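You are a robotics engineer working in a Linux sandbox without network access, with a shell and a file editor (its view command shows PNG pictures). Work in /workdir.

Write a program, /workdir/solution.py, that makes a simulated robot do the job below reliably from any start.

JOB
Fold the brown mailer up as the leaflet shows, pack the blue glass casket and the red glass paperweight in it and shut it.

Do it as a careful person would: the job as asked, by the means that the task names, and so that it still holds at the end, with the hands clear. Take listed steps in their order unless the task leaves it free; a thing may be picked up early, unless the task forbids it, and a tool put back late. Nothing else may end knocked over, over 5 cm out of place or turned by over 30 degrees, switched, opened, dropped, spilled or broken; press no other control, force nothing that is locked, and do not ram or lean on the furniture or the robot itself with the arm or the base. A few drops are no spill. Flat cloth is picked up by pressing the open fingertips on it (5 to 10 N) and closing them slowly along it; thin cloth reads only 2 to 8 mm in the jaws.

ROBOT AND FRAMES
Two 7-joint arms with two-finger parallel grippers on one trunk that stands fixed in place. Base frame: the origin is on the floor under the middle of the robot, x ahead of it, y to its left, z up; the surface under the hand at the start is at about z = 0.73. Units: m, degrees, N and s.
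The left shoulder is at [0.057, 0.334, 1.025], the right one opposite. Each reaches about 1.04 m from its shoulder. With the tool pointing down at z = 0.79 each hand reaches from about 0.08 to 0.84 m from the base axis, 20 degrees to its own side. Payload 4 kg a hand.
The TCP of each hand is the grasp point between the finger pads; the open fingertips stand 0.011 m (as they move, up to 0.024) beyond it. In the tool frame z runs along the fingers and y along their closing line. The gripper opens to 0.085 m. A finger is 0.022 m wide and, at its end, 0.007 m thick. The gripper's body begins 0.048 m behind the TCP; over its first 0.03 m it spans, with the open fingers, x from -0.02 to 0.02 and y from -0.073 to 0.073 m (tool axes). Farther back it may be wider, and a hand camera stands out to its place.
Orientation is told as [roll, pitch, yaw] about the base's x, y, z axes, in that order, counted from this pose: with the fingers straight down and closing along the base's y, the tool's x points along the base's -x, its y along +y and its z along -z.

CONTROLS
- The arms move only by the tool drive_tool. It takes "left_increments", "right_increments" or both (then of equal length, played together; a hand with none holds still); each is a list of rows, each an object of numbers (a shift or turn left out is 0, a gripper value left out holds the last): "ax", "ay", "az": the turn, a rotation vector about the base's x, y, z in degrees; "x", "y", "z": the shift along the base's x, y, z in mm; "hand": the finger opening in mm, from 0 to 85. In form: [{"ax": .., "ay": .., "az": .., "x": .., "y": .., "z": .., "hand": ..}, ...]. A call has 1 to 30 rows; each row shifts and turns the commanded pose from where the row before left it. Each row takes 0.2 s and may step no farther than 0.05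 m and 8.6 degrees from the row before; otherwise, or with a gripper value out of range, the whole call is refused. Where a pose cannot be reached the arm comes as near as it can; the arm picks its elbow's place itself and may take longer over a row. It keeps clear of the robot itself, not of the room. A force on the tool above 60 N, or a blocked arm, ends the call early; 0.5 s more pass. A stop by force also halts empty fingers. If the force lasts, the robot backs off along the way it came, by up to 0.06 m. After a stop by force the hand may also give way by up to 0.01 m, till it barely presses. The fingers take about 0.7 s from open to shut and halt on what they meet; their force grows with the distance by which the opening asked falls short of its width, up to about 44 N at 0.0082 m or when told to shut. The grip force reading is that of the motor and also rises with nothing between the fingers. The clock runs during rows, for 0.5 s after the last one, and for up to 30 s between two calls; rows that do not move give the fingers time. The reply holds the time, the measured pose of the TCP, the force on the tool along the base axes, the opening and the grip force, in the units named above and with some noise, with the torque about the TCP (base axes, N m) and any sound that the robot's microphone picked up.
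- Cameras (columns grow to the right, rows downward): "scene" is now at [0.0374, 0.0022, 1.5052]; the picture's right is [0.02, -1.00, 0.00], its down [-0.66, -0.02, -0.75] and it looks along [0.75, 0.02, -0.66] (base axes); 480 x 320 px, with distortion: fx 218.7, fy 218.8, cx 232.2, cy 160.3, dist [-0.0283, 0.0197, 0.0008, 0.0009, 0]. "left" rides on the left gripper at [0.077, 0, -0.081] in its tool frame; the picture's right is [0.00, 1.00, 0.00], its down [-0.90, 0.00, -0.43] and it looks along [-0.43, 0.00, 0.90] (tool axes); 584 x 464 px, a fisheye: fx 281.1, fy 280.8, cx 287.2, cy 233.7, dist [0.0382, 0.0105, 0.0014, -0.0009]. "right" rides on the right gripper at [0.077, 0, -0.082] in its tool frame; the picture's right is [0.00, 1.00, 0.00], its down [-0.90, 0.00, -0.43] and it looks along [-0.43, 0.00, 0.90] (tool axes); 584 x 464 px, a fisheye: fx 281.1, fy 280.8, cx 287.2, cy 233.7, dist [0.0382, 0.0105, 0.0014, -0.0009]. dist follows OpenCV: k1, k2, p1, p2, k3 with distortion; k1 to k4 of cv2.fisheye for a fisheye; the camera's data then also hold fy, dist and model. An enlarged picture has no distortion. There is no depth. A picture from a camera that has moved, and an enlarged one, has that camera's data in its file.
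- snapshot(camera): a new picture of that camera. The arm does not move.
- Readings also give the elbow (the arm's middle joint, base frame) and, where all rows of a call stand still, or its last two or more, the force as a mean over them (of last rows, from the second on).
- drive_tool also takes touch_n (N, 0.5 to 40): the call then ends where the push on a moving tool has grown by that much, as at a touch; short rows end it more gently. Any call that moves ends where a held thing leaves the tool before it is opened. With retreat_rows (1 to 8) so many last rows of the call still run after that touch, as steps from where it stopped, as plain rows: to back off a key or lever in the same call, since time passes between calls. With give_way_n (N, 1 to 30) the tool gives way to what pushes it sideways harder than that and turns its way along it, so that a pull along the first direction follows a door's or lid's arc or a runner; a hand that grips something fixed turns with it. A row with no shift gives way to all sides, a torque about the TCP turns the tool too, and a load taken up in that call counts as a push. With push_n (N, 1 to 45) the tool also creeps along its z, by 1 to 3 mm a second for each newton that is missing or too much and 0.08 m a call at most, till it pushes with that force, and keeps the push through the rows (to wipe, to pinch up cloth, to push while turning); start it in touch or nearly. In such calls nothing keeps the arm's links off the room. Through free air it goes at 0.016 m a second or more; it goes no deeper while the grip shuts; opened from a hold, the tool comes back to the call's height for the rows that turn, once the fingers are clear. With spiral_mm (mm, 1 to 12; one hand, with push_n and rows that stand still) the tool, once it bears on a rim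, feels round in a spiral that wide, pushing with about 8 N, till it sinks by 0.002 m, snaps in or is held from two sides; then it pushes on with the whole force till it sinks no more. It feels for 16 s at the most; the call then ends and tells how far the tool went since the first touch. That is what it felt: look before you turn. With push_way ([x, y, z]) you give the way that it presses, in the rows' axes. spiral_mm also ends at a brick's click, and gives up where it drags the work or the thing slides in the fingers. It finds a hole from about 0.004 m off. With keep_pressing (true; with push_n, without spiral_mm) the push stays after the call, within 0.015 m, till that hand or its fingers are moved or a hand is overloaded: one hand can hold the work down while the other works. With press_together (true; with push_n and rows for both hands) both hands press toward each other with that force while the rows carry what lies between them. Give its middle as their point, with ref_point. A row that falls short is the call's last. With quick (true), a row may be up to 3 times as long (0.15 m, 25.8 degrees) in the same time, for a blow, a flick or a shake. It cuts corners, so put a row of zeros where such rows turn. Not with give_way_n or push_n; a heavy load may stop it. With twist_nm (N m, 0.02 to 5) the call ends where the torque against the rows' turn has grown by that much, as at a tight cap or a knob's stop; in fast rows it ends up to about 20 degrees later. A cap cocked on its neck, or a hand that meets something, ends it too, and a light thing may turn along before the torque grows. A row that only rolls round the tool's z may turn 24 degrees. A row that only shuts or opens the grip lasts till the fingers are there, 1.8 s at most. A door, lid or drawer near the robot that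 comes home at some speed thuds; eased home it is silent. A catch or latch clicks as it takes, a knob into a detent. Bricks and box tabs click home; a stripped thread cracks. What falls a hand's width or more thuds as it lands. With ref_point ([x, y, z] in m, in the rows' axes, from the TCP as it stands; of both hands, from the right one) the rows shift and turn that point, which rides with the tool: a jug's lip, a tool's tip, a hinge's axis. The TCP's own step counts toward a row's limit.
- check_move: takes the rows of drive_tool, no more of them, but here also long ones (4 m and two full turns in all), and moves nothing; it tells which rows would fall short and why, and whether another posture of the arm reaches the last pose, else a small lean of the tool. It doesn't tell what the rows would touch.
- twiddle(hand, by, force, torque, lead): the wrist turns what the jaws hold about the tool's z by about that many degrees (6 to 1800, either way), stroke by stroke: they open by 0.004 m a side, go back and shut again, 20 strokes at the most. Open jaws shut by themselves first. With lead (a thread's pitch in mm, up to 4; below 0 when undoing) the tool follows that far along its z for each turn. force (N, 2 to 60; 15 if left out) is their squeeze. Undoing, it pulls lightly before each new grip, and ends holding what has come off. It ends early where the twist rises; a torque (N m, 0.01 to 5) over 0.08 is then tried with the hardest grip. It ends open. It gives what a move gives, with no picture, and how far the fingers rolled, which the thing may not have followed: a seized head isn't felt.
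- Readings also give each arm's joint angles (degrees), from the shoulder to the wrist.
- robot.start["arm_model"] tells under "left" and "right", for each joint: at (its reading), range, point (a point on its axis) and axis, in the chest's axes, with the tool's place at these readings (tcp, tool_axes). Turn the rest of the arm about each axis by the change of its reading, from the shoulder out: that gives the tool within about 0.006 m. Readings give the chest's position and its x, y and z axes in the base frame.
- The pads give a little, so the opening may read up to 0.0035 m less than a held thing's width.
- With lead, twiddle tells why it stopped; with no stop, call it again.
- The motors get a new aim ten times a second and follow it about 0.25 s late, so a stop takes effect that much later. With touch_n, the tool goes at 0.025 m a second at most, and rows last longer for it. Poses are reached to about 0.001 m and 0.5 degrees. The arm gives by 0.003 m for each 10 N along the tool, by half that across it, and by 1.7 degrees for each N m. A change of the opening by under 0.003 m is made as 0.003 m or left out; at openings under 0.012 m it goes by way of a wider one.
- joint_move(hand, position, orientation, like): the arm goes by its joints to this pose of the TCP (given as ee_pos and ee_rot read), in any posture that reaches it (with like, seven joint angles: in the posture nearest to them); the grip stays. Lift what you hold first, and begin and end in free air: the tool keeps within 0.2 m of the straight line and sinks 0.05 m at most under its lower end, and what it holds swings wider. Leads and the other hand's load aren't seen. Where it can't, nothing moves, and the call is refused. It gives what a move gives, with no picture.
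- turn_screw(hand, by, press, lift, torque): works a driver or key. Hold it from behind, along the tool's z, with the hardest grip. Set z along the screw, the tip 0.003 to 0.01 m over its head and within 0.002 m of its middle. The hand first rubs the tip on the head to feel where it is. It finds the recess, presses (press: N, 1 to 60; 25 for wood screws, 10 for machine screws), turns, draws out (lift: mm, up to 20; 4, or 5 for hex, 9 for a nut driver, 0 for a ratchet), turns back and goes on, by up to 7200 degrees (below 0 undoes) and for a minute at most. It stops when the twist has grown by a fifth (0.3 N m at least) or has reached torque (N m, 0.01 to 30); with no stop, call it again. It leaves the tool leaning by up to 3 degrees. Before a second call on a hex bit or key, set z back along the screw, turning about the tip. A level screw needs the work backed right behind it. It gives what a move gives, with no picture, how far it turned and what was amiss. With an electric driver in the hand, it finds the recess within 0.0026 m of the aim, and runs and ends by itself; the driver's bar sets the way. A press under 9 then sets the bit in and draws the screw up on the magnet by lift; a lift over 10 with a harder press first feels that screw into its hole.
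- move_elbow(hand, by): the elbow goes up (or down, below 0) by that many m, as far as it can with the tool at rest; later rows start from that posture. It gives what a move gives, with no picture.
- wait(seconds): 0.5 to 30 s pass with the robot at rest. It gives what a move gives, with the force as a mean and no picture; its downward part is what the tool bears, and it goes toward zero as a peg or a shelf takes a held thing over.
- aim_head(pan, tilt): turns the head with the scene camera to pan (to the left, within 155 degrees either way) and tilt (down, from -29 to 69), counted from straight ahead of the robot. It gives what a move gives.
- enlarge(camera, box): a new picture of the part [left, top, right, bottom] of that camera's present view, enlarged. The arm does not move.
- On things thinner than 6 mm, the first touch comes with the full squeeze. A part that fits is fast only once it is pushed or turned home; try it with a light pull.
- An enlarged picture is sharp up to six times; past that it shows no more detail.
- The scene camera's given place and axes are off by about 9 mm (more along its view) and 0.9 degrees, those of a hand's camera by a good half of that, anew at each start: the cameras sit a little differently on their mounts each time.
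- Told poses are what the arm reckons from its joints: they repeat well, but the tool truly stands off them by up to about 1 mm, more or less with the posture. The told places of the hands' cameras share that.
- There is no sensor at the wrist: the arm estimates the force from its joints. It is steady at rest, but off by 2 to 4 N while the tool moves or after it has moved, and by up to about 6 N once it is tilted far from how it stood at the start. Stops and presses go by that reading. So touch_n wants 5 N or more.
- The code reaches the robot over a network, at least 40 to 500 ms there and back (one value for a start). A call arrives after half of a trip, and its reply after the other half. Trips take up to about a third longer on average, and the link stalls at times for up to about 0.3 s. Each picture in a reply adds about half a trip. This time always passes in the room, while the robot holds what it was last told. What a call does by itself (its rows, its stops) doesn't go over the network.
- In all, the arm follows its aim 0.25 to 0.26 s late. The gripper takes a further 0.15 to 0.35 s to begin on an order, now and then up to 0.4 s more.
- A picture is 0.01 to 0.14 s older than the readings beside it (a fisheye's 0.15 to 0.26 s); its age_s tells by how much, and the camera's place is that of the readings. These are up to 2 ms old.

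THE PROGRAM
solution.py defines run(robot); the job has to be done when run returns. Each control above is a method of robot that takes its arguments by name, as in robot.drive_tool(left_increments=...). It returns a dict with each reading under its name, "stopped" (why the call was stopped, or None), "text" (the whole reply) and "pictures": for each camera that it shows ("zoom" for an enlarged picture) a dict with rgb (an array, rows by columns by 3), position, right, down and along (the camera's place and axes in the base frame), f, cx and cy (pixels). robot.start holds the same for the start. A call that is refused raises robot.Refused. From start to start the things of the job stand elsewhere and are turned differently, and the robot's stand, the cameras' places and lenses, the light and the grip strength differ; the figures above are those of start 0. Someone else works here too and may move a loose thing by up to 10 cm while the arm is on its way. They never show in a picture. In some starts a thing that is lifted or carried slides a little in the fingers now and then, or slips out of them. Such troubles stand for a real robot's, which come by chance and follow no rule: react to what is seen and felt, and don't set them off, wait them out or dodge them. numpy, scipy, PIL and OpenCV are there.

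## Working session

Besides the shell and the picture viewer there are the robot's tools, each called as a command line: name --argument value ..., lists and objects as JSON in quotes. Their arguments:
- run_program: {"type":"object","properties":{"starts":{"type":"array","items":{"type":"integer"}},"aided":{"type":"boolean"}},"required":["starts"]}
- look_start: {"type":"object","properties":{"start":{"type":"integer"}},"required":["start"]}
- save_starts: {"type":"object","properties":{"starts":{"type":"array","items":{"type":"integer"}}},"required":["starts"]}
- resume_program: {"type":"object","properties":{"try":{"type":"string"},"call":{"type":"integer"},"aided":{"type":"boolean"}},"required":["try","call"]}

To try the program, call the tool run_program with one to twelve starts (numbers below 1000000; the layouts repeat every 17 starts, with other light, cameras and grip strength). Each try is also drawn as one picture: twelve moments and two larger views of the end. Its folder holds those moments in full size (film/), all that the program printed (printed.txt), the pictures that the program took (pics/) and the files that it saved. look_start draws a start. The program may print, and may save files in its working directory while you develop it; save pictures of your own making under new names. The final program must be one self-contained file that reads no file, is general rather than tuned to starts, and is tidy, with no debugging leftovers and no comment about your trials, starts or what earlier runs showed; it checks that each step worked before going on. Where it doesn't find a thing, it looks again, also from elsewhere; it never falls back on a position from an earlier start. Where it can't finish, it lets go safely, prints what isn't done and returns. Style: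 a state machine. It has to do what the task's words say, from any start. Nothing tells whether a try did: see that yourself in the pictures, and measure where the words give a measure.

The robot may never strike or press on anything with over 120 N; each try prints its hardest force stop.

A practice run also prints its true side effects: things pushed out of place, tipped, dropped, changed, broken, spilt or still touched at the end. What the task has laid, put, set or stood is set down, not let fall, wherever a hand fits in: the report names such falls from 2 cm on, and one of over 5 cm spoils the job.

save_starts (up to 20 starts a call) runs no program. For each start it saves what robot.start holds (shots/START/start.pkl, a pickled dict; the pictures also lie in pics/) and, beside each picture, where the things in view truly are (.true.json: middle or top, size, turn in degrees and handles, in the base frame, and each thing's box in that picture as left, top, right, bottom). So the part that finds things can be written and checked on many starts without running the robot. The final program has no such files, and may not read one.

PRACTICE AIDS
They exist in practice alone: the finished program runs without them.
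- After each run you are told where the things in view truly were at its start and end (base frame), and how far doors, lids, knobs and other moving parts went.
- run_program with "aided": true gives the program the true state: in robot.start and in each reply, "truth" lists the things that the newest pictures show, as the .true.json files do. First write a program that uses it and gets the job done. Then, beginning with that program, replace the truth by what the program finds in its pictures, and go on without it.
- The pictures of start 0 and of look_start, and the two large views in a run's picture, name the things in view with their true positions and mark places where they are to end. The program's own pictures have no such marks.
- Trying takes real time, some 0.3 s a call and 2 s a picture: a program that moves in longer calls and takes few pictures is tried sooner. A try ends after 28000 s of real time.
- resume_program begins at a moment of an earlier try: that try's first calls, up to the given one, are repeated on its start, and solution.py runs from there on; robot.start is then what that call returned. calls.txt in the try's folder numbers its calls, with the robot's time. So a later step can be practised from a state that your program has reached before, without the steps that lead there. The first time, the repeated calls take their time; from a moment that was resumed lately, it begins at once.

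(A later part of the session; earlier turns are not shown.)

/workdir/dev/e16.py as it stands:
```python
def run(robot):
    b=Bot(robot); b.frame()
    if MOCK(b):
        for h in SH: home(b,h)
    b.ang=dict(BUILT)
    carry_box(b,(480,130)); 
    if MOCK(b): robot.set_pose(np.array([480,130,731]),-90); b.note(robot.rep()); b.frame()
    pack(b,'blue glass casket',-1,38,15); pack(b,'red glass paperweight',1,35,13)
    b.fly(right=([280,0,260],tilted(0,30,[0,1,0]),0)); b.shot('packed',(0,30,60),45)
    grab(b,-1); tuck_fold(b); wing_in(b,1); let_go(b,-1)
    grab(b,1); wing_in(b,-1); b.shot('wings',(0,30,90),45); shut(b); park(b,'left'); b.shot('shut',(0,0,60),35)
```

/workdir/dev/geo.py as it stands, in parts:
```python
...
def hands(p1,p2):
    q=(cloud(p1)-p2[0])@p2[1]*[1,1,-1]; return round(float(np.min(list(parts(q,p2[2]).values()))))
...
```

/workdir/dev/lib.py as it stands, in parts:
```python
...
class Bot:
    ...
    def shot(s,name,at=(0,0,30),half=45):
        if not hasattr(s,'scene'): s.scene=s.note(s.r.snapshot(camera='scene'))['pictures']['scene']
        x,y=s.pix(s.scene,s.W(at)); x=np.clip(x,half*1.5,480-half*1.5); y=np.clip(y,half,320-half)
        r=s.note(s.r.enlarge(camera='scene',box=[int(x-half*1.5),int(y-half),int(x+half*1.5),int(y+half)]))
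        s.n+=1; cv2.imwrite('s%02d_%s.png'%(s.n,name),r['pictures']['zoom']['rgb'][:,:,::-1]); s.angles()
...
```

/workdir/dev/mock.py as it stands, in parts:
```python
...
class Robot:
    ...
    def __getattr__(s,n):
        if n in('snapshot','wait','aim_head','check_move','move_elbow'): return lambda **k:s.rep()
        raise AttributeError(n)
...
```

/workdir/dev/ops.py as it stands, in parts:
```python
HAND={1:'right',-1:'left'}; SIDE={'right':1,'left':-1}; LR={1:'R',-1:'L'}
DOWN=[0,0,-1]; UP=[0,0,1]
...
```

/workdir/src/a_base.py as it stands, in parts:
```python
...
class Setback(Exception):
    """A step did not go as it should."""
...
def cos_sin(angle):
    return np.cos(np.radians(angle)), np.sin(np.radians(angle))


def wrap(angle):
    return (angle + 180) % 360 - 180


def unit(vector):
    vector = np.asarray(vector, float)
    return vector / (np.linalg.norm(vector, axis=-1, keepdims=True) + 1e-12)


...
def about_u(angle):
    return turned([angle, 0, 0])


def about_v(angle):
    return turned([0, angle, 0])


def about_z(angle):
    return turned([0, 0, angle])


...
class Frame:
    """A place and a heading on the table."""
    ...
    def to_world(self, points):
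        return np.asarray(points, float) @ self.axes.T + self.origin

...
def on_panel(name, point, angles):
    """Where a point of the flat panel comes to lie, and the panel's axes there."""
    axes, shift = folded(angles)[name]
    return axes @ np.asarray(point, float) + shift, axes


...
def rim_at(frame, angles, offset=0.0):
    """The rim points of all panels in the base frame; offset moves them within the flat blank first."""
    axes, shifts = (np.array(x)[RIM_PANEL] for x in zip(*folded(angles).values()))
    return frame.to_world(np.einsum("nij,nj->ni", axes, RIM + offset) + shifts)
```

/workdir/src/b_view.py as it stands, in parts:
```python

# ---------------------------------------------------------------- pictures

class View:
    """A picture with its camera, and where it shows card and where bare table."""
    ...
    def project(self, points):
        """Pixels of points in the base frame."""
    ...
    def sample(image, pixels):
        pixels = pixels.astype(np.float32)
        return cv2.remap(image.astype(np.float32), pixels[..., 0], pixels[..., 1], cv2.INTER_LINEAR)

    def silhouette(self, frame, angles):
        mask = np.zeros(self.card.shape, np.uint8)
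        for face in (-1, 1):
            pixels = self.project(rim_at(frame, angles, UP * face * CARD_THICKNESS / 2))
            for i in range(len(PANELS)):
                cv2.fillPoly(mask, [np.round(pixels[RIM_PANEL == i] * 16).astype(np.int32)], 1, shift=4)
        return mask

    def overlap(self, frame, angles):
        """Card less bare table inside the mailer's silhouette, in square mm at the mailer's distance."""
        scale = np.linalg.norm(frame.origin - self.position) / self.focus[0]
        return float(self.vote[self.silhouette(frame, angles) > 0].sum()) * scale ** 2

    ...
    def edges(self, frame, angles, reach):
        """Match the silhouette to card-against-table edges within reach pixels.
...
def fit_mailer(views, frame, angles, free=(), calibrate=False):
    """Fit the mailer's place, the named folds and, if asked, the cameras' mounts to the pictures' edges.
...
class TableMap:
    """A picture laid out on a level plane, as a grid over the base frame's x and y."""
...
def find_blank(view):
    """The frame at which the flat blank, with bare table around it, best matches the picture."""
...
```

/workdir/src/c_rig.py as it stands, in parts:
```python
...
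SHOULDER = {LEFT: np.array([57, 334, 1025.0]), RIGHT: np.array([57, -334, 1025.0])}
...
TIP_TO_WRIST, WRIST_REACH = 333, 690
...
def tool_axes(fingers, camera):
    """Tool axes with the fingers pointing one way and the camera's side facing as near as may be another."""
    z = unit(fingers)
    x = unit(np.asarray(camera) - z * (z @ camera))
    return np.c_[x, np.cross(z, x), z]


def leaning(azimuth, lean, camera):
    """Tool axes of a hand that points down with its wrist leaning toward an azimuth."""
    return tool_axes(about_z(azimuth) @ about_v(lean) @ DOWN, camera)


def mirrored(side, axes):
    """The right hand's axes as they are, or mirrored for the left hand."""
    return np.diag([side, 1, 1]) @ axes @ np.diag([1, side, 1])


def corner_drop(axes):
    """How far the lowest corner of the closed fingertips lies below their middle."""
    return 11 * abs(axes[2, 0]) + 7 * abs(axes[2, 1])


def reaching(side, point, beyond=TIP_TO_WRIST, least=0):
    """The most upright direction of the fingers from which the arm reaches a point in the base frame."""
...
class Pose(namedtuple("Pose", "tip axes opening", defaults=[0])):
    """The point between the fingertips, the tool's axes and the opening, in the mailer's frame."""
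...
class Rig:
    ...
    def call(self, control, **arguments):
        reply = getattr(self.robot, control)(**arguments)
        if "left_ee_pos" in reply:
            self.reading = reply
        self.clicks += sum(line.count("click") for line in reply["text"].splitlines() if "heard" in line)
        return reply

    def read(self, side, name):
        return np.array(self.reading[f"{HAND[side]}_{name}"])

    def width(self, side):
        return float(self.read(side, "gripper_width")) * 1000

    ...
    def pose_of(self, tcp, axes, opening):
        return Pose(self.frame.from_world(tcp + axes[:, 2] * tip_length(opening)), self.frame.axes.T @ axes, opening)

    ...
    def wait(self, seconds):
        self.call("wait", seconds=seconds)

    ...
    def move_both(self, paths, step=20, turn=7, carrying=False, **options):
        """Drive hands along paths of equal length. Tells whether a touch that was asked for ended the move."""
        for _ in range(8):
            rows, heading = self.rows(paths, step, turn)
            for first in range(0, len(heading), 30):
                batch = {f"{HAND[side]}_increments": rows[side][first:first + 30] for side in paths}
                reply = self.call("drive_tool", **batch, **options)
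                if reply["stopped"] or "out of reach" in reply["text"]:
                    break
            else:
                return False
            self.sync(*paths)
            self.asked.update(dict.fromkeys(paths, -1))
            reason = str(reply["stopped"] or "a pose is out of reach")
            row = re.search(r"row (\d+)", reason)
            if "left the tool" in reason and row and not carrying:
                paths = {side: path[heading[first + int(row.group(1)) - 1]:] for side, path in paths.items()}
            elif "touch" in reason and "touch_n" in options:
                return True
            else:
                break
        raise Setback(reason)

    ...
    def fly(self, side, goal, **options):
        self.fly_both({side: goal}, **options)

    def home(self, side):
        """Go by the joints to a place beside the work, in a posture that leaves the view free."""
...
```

```bash
cd /workdir/src; sed -i 's/elif "touch" in reason and "touch_n" in options:/elif "changed by" in reason and "touch_n" in options:/' c_rig.py
cat > d_eyes.py <<'E'

# ---------------------------------------------------------------- looking

Thing = namedtuple("Thing", "name width length height")
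CASKET = Thing("blue glass casket", 54, 86, 24)
PAPERWEIGHT = Thing("red glass paperweight", 53, 60, 21)
BOARD_HEIGHT = 10.0


def coloured(view, thing):
    """Where a picture shows the thing's glass."""
    if thing is CASKET:
        return view.lit & (view.blue > .5) & (view.red < -.15)
    return view.lit & (view.red > .85) & (view.blue > 0)


def work_top(plan):
    """The cells of a map that belong to the green table, with all that lies on it."""
    bare = cv2.morphologyEx((plan.of(plan.view.table) > .5).astype(np.uint8), cv2.MORPH_OPEN, np.ones((5, 5)))
    count, labels, stats, _ = cv2.connectedComponentsWithStats(bare)
    if count < 2:
        raise Setback("the table is not in view")
    large = 1 + np.flatnonzero(stats[1:, cv2.CC_STAT_AREA] > .25 * stats[1:, cv2.CC_STAT_AREA].max())
    hull = cv2.convexHull(cv2.findNonZero(np.isin(labels, large).astype(np.uint8)))
    return cv2.fillConvexPoly(np.zeros_like(bare), hull, 1) > 0


def spot_thing(view, thing):
    """Roughly where the thing's colour lies on the green table, or None."""
    plan = TableMap(view, 4, BOARD_HEIGHT + thing.height)
    mask = ((plan.of(coloured(view, thing)) > .3) & work_top(TableMap(view, 4))).astype(np.uint8)
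    count, labels, stats, _ = cv2.connectedComponentsWithStats(cv2.dilate(mask, np.ones((7, 7))))
    if count < 2:
        return None
    cells = (labels == 1 + stats[1:, cv2.CC_STAT_AREA].argmax()) & (mask > 0)
    return np.array([plan.x[cells].mean(), plan.y[cells].mean()]) if cells.sum() > 12 else None


def fit_thing(view, thing, origin, axes):
    """Find the thing's white rim and its glass in a plane, around the plane's origin.

    Gives the match's score, the middle of the thing's top and the direction across its width.
    """
    half, size = 110, 52
    a, b = np.mgrid[-half:half + 1, -half:half + 1]
    pixels = view.project(origin + a[..., None] * axes[:, 0] + b[..., None] * axes[:, 1])
    white, glass = view.sample(view.light.min(2), pixels), view.sample(coloured(view, thing), pixels)
    a, b = np.mgrid[-size:size + 1, -size:size + 1]
    results = []
    for yaw in range(0, 180, 2):
        c, s = cos_sin(yaw)
        depth = np.minimum(thing.width / 2 - abs(a * c + b * s), thing.length / 2 - abs(b * c - a * s))
        rim, inside, outside, core = (np.float32(band / band.sum()) for band in (
            np.clip(1.7 - abs(depth - 1.3), 0, 1), (depth > 4) & (depth < 7), (depth > -4) & (depth < -1.5), depth > 3))
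        contrast = cv2.matchTemplate(white, rim - (inside + outside) / 2, cv2.TM_CCORR)
        share = cv2.matchTemplate(glass, core, cv2.TM_CCORR)
        _, score, _, (column, row) = cv2.minMaxLoc(contrast * (share > max(.25, .8 * share.max())))
        results.append((score, row + size - half, column + size - half, yaw))
    score, a, b, yaw = max(results)
    return score, origin + axes[:, :2] @ [a, b], axes[:, :2] @ cos_sin(yaw)


class Eyes:
    """The three cameras, and what they have shown of the mailer's place and folds."""

    def __init__(self, rig):
        self.rig = rig
        self.mounts = {camera: np.zeros(6) for camera in ("scene", *HAND.values())}
        self.angles = {}
        self.wide = None

    def overview(self):
        self.wide = View("scene", self.rig.call("snapshot", camera="scene")["pictures"]["scene"], self.mounts)
        return self.wide

    def close_up(self, points=None):
        """An enlarged scene picture of some points, or of the mailer."""
        pixels = self.wide.project(rim_at(self.rig.frame, self.angles) if points is None else points)
        rows, columns = self.wide.card.shape
        half = np.array([1.5, 1]) * min(rows / 2 - 1, (np.ptp(pixels, axis=0) / [3, 2]).max() + 14)
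        middle = np.clip((pixels.min(0) + pixels.max(0)) / 2, half, [columns, rows] - half)
        reply = self.rig.call("enlarge", camera="scene", box=[int(x) for x in np.r_[middle - half, middle + half]])
        return View("scene", reply["pictures"]["zoom"], self.mounts)

    def hand_view(self, side):
        self.rig.wait(.5)
        return View(HAND[side], self.rig.call("snapshot", camera=HAND[side])["pictures"][HAND[side]], self.mounts)

    def view_from_above(self, side, point, spin=0, distance=250, least=8):
        """Bring a hand's camera over a point in the base frame, turned by spin from facing away from the robot."""
        fingers = reaching(side, point, distance + TIP_TO_WRIST, least)
        axes = tool_axes(fingers, about_z(spin) @ unit((point - SHOULDER[side]) * [1, 1, 0]))
        tcp = point - fingers * distance - axes[:, 0] * 60
        self.rig.fly(side, self.rig.pose_of(tcp, axes, self.rig.asked[side]))
        return self.hand_view(side)

    def calibrate(self):
        """Find the flat blank and use its outline, seen from several sides, to correct the cameras' mounts."""
        rig, frame = self.rig, None
        for pan, tilt in ((8, 52), (30, 52), (-15, 52), (8, 40)):
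            rig.call("aim_head", pan=pan, tilt=tilt)
            frame = find_blank(self.overview())
            if frame is not None:
                break
        else:
            raise Setback("the flat mailer is not in view")
        rig.frame, views = frame, []
        for side in HAND:
            for spin, v in ((-75, 20), (75, 100)):
                views.append(self.view_from_above(side, frame.to_world([0, v, 0]), spin, 270))
            rig.home(side)
        frame = find_blank(views[0]) or frame
        rig.frame = fit_mailer(views + [self.overview()], frame, {}, calibrate=True)[0]
        views.append(self.close_up())
        rig.frame = fit_mailer(views, rig.frame, {}, calibrate=True)[0]
        for view in views:
            points, _, _, wrong = view.edges(rig.frame, {}, 2)
            if len(points) < 60 or wrong > .15 * len(points):
                raise Setback("the pictures of the mailer do not agree")

    def search(self, views):
        """Find the mailer again by its silhouette when it is no longer where it was."""
        def score(place):
            return sum(view.overlap(Frame(*place), self.angles) for view in views)

        grid = np.mgrid[-120:121:40, -120:121:40, 0:1].reshape(3, -1).T
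        place = max(self.rig.frame.place + grid, key=score)
        for step in (24, 12, 6, 3):
            for _ in range(8):
                nearby = [place] + [place + way * [step, step, step / 3] for way in np.r_[np.eye(3), -np.eye(3)]]
                place = max(nearby, key=score)
                if place is nearby[0]:
                    break
        return Frame(*place)

    def settle(self, views):
        """Update the mailer's place and folds from pictures."""
        fit = fit_mailer(views, self.rig.frame, self.angles, tuple(self.angles))
        if fit[2] < 40 or fit[3] < .8:
            views = views + [self.overview()]
            again = fit_mailer(views, self.search(views), self.angles, tuple(self.angles))
            fit = max(fit, again, key=lambda fit: fit[3] * min(fit[2], 40))
        if fit[2] < 20 or fit[3] < .5:
            raise Setback("the mailer is not where it is looked for")
        self.rig.frame, self.angles = fit[:2]

    def track(self, *sides):
        self.settle([self.hand_view(side) for side in sides] + [self.close_up()])

    def measure(self, views, **spans):
        """Find folds anew, each within a span of angles, and give them."""
        for name, (low, high) in spans.items():
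            self.angles[name] = max(range(low, high + 1, 4), key=lambda angle: sum(
                view.overlap(self.rig.frame, {**self.angles, name: angle}) for view in views))
        self.settle(views)
        return self.angles


class Layout:
    """The free part of the table around the flat blank, from the scene camera."""

    def __init__(self, view, frame):
        self.plan = plan = TableMap(view, 5)
        blank = cv2.dilate(np.uint8(plan.of(view.silhouette(frame, {})) > 0), np.ones((5, 5))) > 0
        bare = cv2.morphologyEx(np.uint8(plan.of(view.table) > .5), cv2.MORPH_OPEN, np.ones((5, 5))) > 0
        columns = bare.any(0) & (abs(plan.y[0] - frame.place[1]) < 400)
        self.edge = np.percentile(plan.x[bare.argmax(0)[columns], 0], 35)
        taken = np.uint8(~bare & ~blank & (plan.x > self.edge + 25))
        taken = cv2.morphologyEx(taken, cv2.MORPH_OPEN, np.ones((7, 7)))
        self.room = cv2.distanceTransform(1 - taken, cv2.DIST_L2, 5) * plan.cell

    def crowding(self, place, outline, margin):
        """By how much the outline, laid at a place, comes nearer than margin to other things."""
        cells = (Frame(*place).to_world(outline)[:, :2] - self.plan.corner) / self.plan.cell
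        rows, columns = np.clip(cells.round().astype(int), 0, np.array(self.room.shape) - 1).T
        return np.maximum(0, margin - self.room[rows, columns]).max()

    def unfitness(self, place):
        """Zero where the blank can be folded: square to the robot, within reach and with room for the hands."""
        x, y, yaw = place
        sides = np.array([(u * side, v, 0) for u in (240, 255, 270) for v in range(-80, 81, 20) for side in HAND])
        return (self.crowding(place, np.r_[RIM, sides], 20) * 3 + 3 * max(0, self.edge + 70 - x)
                + max(0, 430 - x, x - 520) + max(0, 170 - y, y - 250) + 5 * max(0, abs(wrap(yaw + 90)) - 4))

    def best_place(self):
        def cost(place):
            nearby = [place + shift for shift in ((10, 10, 0), (-10, -10, 0), (10, -10, 0), (-10, 10, 0))]
            return sum(map(self.unfitness, nearby)) + .1 * np.linalg.norm(place[:2] - [480, 200])

        return min(np.mgrid[400:601:10, 150:351:10, -90:-89].reshape(3, -1).T, key=cost)

    def way(self, start, goal):
        """Places from start to goal, turning about the blank's middle and swerving round other things."""
        middle = np.array([0, 60, 0])
        a, b = (Frame(*place).to_world(middle)[:2] for place in (start, goal))
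        turn = wrap(goal[2] - start[2])

        def path(swerve):
            places = []
            for t in np.linspace(0, 1, 21):
                yaw = start[2] + turn * t
                centre = a + (b - a) * t + swerve * min(1, 5 * t, 5 - 5 * t)
                places.append(np.r_[centre - (about_z(yaw) @ middle)[:2], yaw])
            return places

        def cost(swerve):
            return .1 * np.linalg.norm(swerve) + sum(
                self.crowding(place, RIM[::2], 25) + max(0, self.edge + 110 - Frame(*place).to_world(middle)[0])
                for place in path(swerve))

        return path(min(np.mgrid[-60:61:20, -60:121:20].reshape(2, -1).T, key=cost))

E
cat > e_poses.py <<'E'

# ---------------------------------------------------------------- hand poses at the mailer

ERECTED = {"front": 89, "back": 89, **{name + x: angle for x in "LR" for name, angle in (
    ("front ear", 90), ("back ear", 90), ("outer", 90), ("top", 92), ("inner", 88))}}


def against(name, point, angles, axes):
    """Closed fingertips against the outer face of a panel, at a point of the flat blank."""
    spot, panel = on_panel(name, [*point, 0], angles)
    tip = spot + axes[:, :2] @ ([10, 5] * np.tanh(-5 * panel[:, 2] @ axes[:, :2]))
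    return Pose(np.r_[tip[:2], max(tip[2], corner_drop(axes) + 1)], axes)


class Flap:
    """Poses in which the narrow side of the closed fingers lifts a flap that lies on the table."""

    def __init__(self, hinge, away, length, camera):
        self.hinge, self.away = np.r_[hinge, 0.0], np.r_[away, 0.0]
        self.length, self.camera = length, camera

    def nose(self, out, height, lean=0):
        """The fingers' leading corner this far out from the hinge and this high, leaning over the flap."""
        c, s = cos_sin(lean)
        return Pose(self.hinge + self.away * (out + 11 * c) + UP * (height + 11 * s),
                    tool_axes(self.away * s + DOWN * c, self.away * self.camera))

    def at(self, angle, bite, lap=0, lean=0):
        """The flap held at an angle; the fingers press in by bite and reach below its edge by lap."""
        c, s = cos_sin(angle)
        if angle <= 90:
            return self.nose(self.length * c + 1.5 * s - bite * c ** .5, self.length * s - .5 - lap, lean)
        return self.nose((self.length - lap) * c + 1.5 * s, (self.length - lap) * s + 1.5 - 1.5 * c, lean)


def corner_cage(place, corner, side, heading):
    """Closed fingertips on the table in a notch between an ear and a side wall of the blank lying at a place."""
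    frame = Frame(*place)
    half = (11, 7) if heading % 180 == 0 else (7, 11)
    point = frame.to_world([corner[0] * (139 + half[0]), corner[1] * (60 + half[1]), 0])
    axes = tool_axes(reaching(side, point), about_z(place[2] + heading)[:, 0])
    return point + UP * (corner_drop(axes) - .3), axes


def wing_pinch(back, wing, out, opening):
    """The left wing between the fingers, whose tips are this far out from its crease."""
    tip, panel = on_panel("wingL", [-77 - out, 188, 1.5], {"back": back, "wingL": wing})
    return Pose(tip, tool_axes(panel[:, 0], panel[:, 1]), opening)


def behind_back_wall(angle):
    def blend(values):
        return np.interp(angle, [45, 70, 95, 120, 150], values)

    axes = leaning(blend([168, 162, 160, 163, 170]), blend([64, 61, 58, 52, 48]), UP)
    return against("back", (-62, blend([122, 118, 114, 112, 110])), {"back": angle}, axes)


def behind_ear(side, end, angle):
    def blend(back, front):
        return np.interp(angle, [0, 45, 90, 150], back if end == BACK else front)

    name = f"{WALL[end]} ear{SUFFIX[side]}"
    axes = leaning(blend([160, 172, 188, 198], [186, 182, 178, 174]), blend([57, 57, 60, 62], [57] * 4), [0, 1, 0])
    point = side * (85 + blend([36, 36, 36, 38], [38, 36, 33, 36])), end * 83
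    return against(name, point, {WALL[end]: 86, name: angle}, mirrored(-side, axes))


def behind_wall(side, end, angle):
    axes = leaning(143, 60, [0, 1, 0]) if end == BACK else leaning(190, 57, [0, 1, 0])
    return against(WALL[end], (side * 68, end * 98.5), {WALL[end]: angle}, mirrored(-side, axes))


def side_folds(side, outer, top, inner):
    return {"outer" + SUFFIX[side]: outer, "top" + SUFFIX[side]: top, "inner" + SUFFIX[side]: inner}


def under_side(side, outer, bend, lap, lean):
    """The fingers lifting a side flap by its edge; bend is shared by the two creases of the wall's top."""
    name, angles = "inner" + SUFFIX[side], side_folds(side, outer, bend / 2, bend / 2)
    axes = mirrored(side, about_u(8 * outer / 90) @ leaning(0, lean, [1, 0, 0]))
    if outer + bend + lean > 95:
        return against(name, (side * (229 - lap), 0), angles, axes)
    return Pose(on_panel(name, [side * 229, 0, 0], angles)[0] + axes[:, 2] * lap + axes[:, 0] * 9, axes)


def on_ridge(side, outer, top, lean, depth):
    """The fingertips on the crease between a side wall's top and its inner wall."""
    axes = mirrored(side, about_u(8) @ leaning(0, lean, [1, 0, 0]))
    ridge, _ = on_panel("inner" + SUFFIX[side], [side * 163, 0, 0], side_folds(side, outer, top, 27))
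    return Pose(ridge + axes[:, 2] * depth + axes[:, 0] * 2, axes)


def astride_side(side, outer, top, inner, out, lean, opening=None):
    """One finger on the inner wall, this far from its crease; the other on the outer wall unless opened wider."""
    spot, _ = on_panel("inner" + SUFFIX[side], [side * (163 + out), 0, 0], side_folds(side, outer, top, inner))
    axes = about_v(side * lean) @ about_u(22) @ tool_axes(DOWN, [0, 1, 0])
    across = axes[:, 1] * np.sign(axes[0, 1]) * side
    if opening is None:
        opening = (89.8 - side * spot[0]) / abs(across[0])
    return Pose(spot + across * opening / 2 + [0, 2, 4], axes, opening)


def wall_pinch(side, opening):
    return Pose(np.array([side * 85.0, -24, 48]), about_u(20) @ tool_axes(DOWN, [0, -1, 0]), opening)


def tuck_pinch(angle, opening):
    """The tuck's right corner between the fingers."""
    tip, panel = on_panel("tuck", [42, 262.4, 1.5], {**ERECTED, "tuck": angle})
    c, s = cos_sin(55)
    return Pose(tip, tool_axes(panel @ [-s, -c, 0], panel @ [c, -s, 0]), opening)


def behind_wing(side, angle):
    name = "wing" + SUFFIX[side]
    axes = mirrored(-side, leaning(np.interp(angle, [0, 45, 90, 150], [160, 172, 188, 200]), 72, [0, 1, 0]))
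    return against(name, (side * 117, 176.6), {**ERECTED, name: angle}, axes)


def astride_lid(lid, tuck, out, lean=0, opening=None):
    """One finger on the tuck, this far from its crease; the other on the lid unless opened wider."""
    angles = {**ERECTED, "lid": lid + 1, "tuck": tuck}
    spot, _ = on_panel("tuck", [0, 234.4 + out, 0], angles)
    across = np.r_[0, cos_sin(lean)]
    if opening is None:
        point, panel = on_panel("lid", [0, 180, 0], angles)
        opening = (point - spot) @ panel[:, 2] / (across @ panel[:, 2])
    return Pose(spot + across * opening / 2, about_u(lean) @ tool_axes(DOWN, [-1, 0, 0]), opening)


def on_lid(lid, lean=0, opening=76):
    """One finger on the lid, the other clear in front of the box."""
    spot, _ = on_panel("lid", [0, 189.4, 0], {**ERECTED, "lid": lid + 1})
    return Pose(spot - np.r_[0, cos_sin(lean)] * opening / 2, about_u(lean) @ tool_axes(DOWN, [-1, 0, 0]), opening)

E
cat > /workdir/tmp/v2.py <<'E'
import pickle,json,time
for f in('a_base','b_view','c_rig','d_eyes'): exec(open('/workdir/src/%s.py'%f).read())
np.set_printoptions(precision=1,suppress=True,linewidth=200)
ims=[]
for i in range(17):
    st=pickle.load(open(f'/workdir/shots/{i}/start.pkl','rb'))
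    T={t['name']:t for c in('scene','left','right') for t in json.load(open(f'/workdir/shots/{i}/pics/000_{c}.true.json'))['things']}
    mounts={c:np.zeros(6) for c in('scene','left','right')}
    V=[View(c,st['pictures'][c],mounts) for c in mounts]
    f,_,n,q=fit_mailer(V,find_blank(V[0]),{},calibrate=True); t=time.time()
    L=Layout(V[0],f); g=L.best_place(); w=L.way(f.place,g); o='%d edge %.0f unfit %.0f goal %s %.0f mid %s %.1fs'%(i,L.edge,L.unfitness(f.place),g,L.unfitness(g),w[10].round(),time.time()-t)
    for th in(CASKET,PAPERWEIGHT):
        s=spot_thing(V[0],th); tr=T.get(th.name); t=time.time()
        if s is None: o+=' | none'; continue
        if tr:
            c=np.array(tr['centre'][:2])*1000; o+=' | %s'%(s-c).round()
            sc,p,d=fit_thing(V[2],th,np.r_[s,740+th.height],np.eye(3)); o+=' %.2f %s %.0f'%(sc,(p[:2]-c).round(),(np.degrees(np.arctan2(d[1],d[0]))-tr['yaw']-(90 if th is PAPERWEIGHT else 0)+90)%180-90)
    print(o,'%.1f'%(time.time()-t))
    im=np.dstack([L.plan.of(V[0].rgb[...,k]) for k in(2,1,0)]).astype(np.uint8); im[L.room==0]//=3
    for p in Frame(*g).to_world(RIM): im[int((p[0]-150)/5),int((p[1]+650)/5)]=(0,0,255)
    im[int((L.edge-150)/5)]=255; ims.append(im[::-1,::-1])
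ims+=[ims[0]*0]*3
cv2.imwrite('/workdir/tmp/m.png',np.vstack([np.hstack(ims[i:i+5]) for i in range(0,20,5)]))
E
python3 /workdir/tmp/v2.py
```

```text
0 edge 380 unfit 312 goal [460 250 -90] 0 mid [520. 274. -64.] 0.2s | [-17. -19.] 0.00 [-75. -77.] 46 | [-3.  5.] 0.33 [-3. -1.] 2 0.1
1 edge 465 unfit 107 goal [540 200 -90] 20 mid [564. 240. -93.] 0.2s | [-36.  -2.] 0.00 [-94. -60.] -75 | [-15.   4.] 0.23 [-16.  -2.] -3 0.1
2 edge 370 unfit 332 goal [480 200 -90] 0 mid [508. 155. -71.] 0.2s | [-14.  31.] 0.30 [-8. -2.] -1 | [-7.  7.] 0.64 [-7.  0.] 1 0.1
3 edge 370 unfit 322 goal [450 280 -90] 30 mid [505. 301. -68.] 0.2s | [-21. -12.] 0.00 [-79. -70.] 69 | [-9.  7.] 0.28 [-7. -3.] 83 0.1
4 edge 330 unfit 67 goal [440 280 -90] 30 mid [438. 276. -84.] 0.2s | [26. 19.] 0.32 [-0.  1.] -2 | [3. 4.] 0.46 [3. 1.] 0 0.1
5 edge 275 unfit 0 goal [440 200 -90] 0 mid [431. 208. -92.] 0.2s | none | [-8. 11.] 0.46 [-6.  6.] 0 0.1
6 edge 415 unfit 284 goal [500 230 -90] 6 mid [ 549.  203. -106.] 0.2s | [-32.   8.] -0.00 [-90. -50.] -66 | [-9.  7.] 0.17 [-8. -1.] 2 0.1
7 edge 325 unfit 158 goal [480 220 -90] 0 mid [ 472.  199. -102.] 0.2s | [  9. -24.] 0.32 [ 2. -0.] 0 | [2. 7.] 0.46 [3. 2.] 0 0.1
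8 edge 425 unfit 306 goal [510 200 -90] 0 mid [530. 258. -74.] 0.2s | [-17.  28.] 0.15 [ -7. -11.] 1 | [-7.  4.] 0.42 [-6. -9.] 1 0.1
9 edge 380 unfit 121 goal [460 260 -90] 10 mid [485. 250. -98.] 0.2s | [-18. -16.] 0.28 [ 1. -2.] 1 | [-2. -0.] 0.52 [-0. -1.] 1 0.1
10 edge 320 unfit 0 goal [440 180 -90] 0 mid [454. 155. -89.] 0.2s | [-25.  19.] 0.25 [-4.  1.] 0 | [-7.  6.] 0.48 [-5.  4.] 0 0.1
11 edge 270 unfit 34 goal [430 200 -90] 0 mid [414. 199. -88.] 0.2s | [-25.  23.] 0.38 [-6. -3.] 1 | [-9.  0.] 0.63 [-6. -5.] 1 0.1
12 edge 270 unfit 60 goal [430 240 -90] 0 mid [423. 232. -90.] 0.2s | [-16.  28.] 0.34 [-2.  1.] 0 | [-3.  3.] 0.58 [-2. -2.] 0 0.1
13 edge 470 unfit 265 goal [550 250 -90] 30 mid [582. 250. -73.] 0.2s | none | [-6.  9.] 0.55 [-5.  7.] 0 0.1
14 edge 265 unfit 332 goal [420 200 -90] 10 mid [402. 139. -74.] 0.2s | [-37. -11.] 0.41 [-13.  -2.] 1 | [-16.   8.] 0.81 [-10.   0.] -1 0.1
15 edge 380 unfit 254 goal [480 200 -90] 0 mid [ 512.  166. -102.] 0.2s | [24. 18.] 0.37 [-4.  1.] 0 | [-3.  5.] 0.53 [-3. -3.] -90 0.1
16 edge 430 unfit 898 goal [510 200 -90] 0 mid [559. 102. -27.] 0.2s | [-28.  14.] 0.36 [-2.  3.] 0 | [-2.  6.] 0.52 [0. 2.] -2 0.1
```

View /workdir/tmp/m.png

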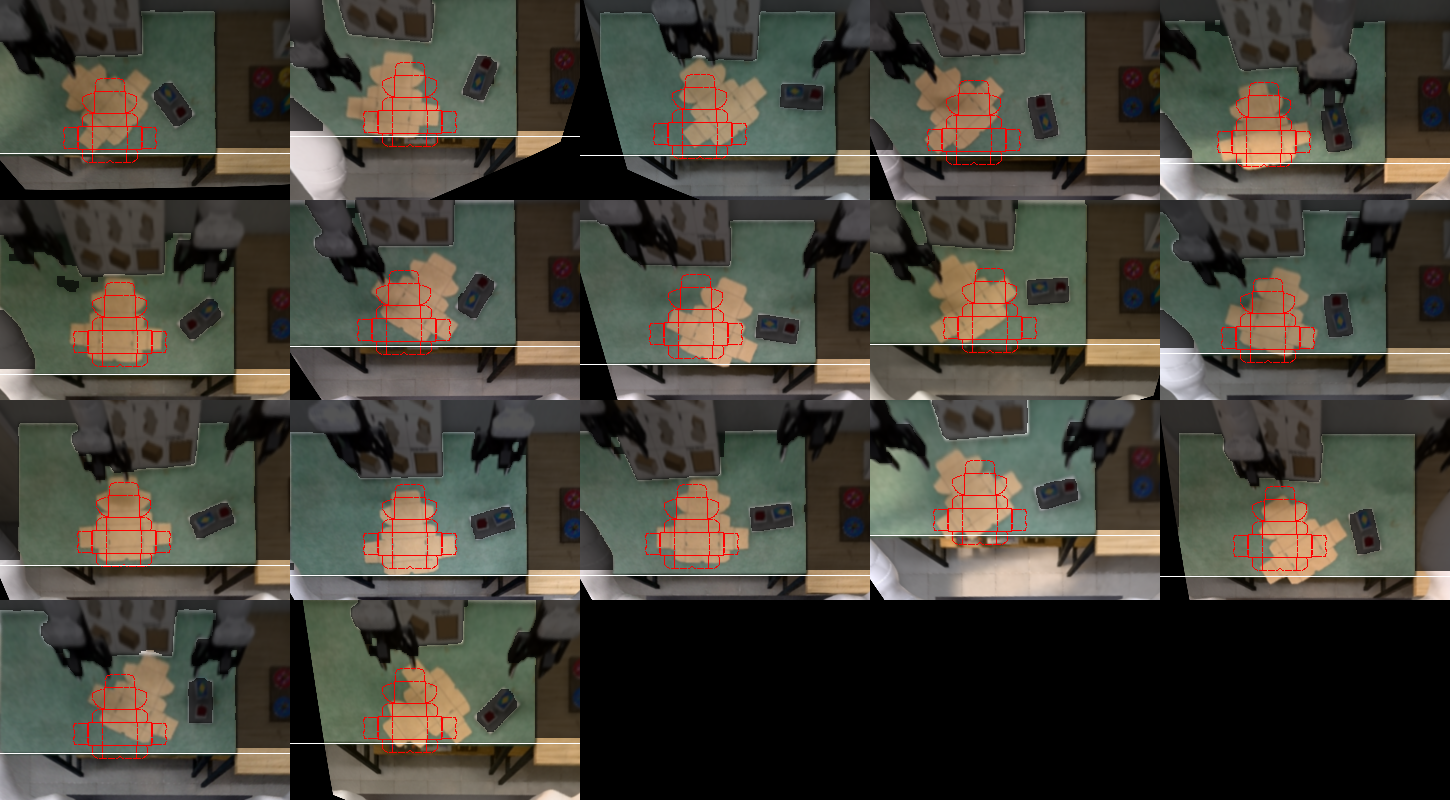

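```bash
cd /workdir; cat > tmp/v3.py <<'E'
import pickle,json,time
for f in('a_base','b_view','c_rig','d_eyes'): exec(open('/workdir/src/%s.py'%f).read())
np.set_printoptions(precision=2,suppress=True,linewidth=200)
for i in (2,5,9,11,13,14):
    st=pickle.load(open(f'/workdir/shots/{i}/start.pkl','rb')); mounts={c:np.zeros(6) for c in('scene','left','right')}
    for c in('scene','right'):
        v=View(c,st['pictures'][c],mounts); o='%d %s'%(i,c[0])
        for t in json.load(open(f'/workdir/shots/{i}/pics/000_{c}.true.json'))['things']:
            if 'glass' in t['name']:
                l,u,r,d=t['box']; R=v.red[u:d,l:r].ravel(); B=v.blue[u:d,l:r].ravel()
                k=np.argsort(-(B-R if 'blue' in t['name'] else R)); n=len(k)
                o+=' | '+t['name'][:3]+' '.join('(%.2f %.2f)'%(R[k[int(n*q)]],B[k[int(n*q)]]) for q in(.05,.15,.3))
        print(o)
E
python3 tmp/v3.py
```

```text
2 s | blu(-0.43 0.36) (-0.16 0.26) (0.13 0.28) | red(2.11 0.41) (1.70 0.33) (0.76 0.15)
2 r | blu(-1.20 0.88) (-0.62 0.76) (-0.40 0.36) | red(2.41 0.55) (2.24 0.48) (2.06 0.29)
5 s | blu(-0.33 0.32) (0.07 0.46) (0.07 0.23) | red(1.95 0.19) (1.14 0.14) (0.47 0.16)
5 r | blu(-0.70 0.81) (-0.53 0.33) (0.15 0.24) | red(2.34 0.24) (2.10 0.15) (0.55 0.15)
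9 s | blu(-0.16 0.67) (-0.46 0.11) (0.11 0.38) | red(2.13 0.44) (1.65 0.30) (0.89 0.20)
9 r | blu(-1.29 0.95) (-0.52 0.64) (-0.05 0.45) | red(2.32 0.50) (2.09 0.45) (1.99 0.36)
11 s | blu(-0.62 0.29) (-0.19 0.37) (0.08 0.26) | red(1.99 0.52) (1.85 0.46) (0.95 0.22)
11 r | blu(-1.37 0.89) (-0.40 0.69) (0.15 0.27) | red(3.05 1.10) (2.87 0.89) (2.53 0.68)
13 s | blu(-0.17 0.43) (0.02 0.39) (-0.00 0.14) | red(1.74 0.34) (1.12 0.21) (0.56 0.13)
13 r | blu(-1.65 0.13) (-0.31 0.70) (0.10 0.35) | red(2.25 0.54) (2.13 0.48) (1.36 0.09)
14 s | blu(-0.38 0.43) (0.04 0.49) (0.08 0.24) | red(2.37 0.50) (1.51 0.29) (0.51 0.13)
14 r | blu(-1.54 0.94) (-0.59 0.65) (0.07 0.37) | red(3.05 0.91) (2.74 0.56) (0.69 0.02)
```

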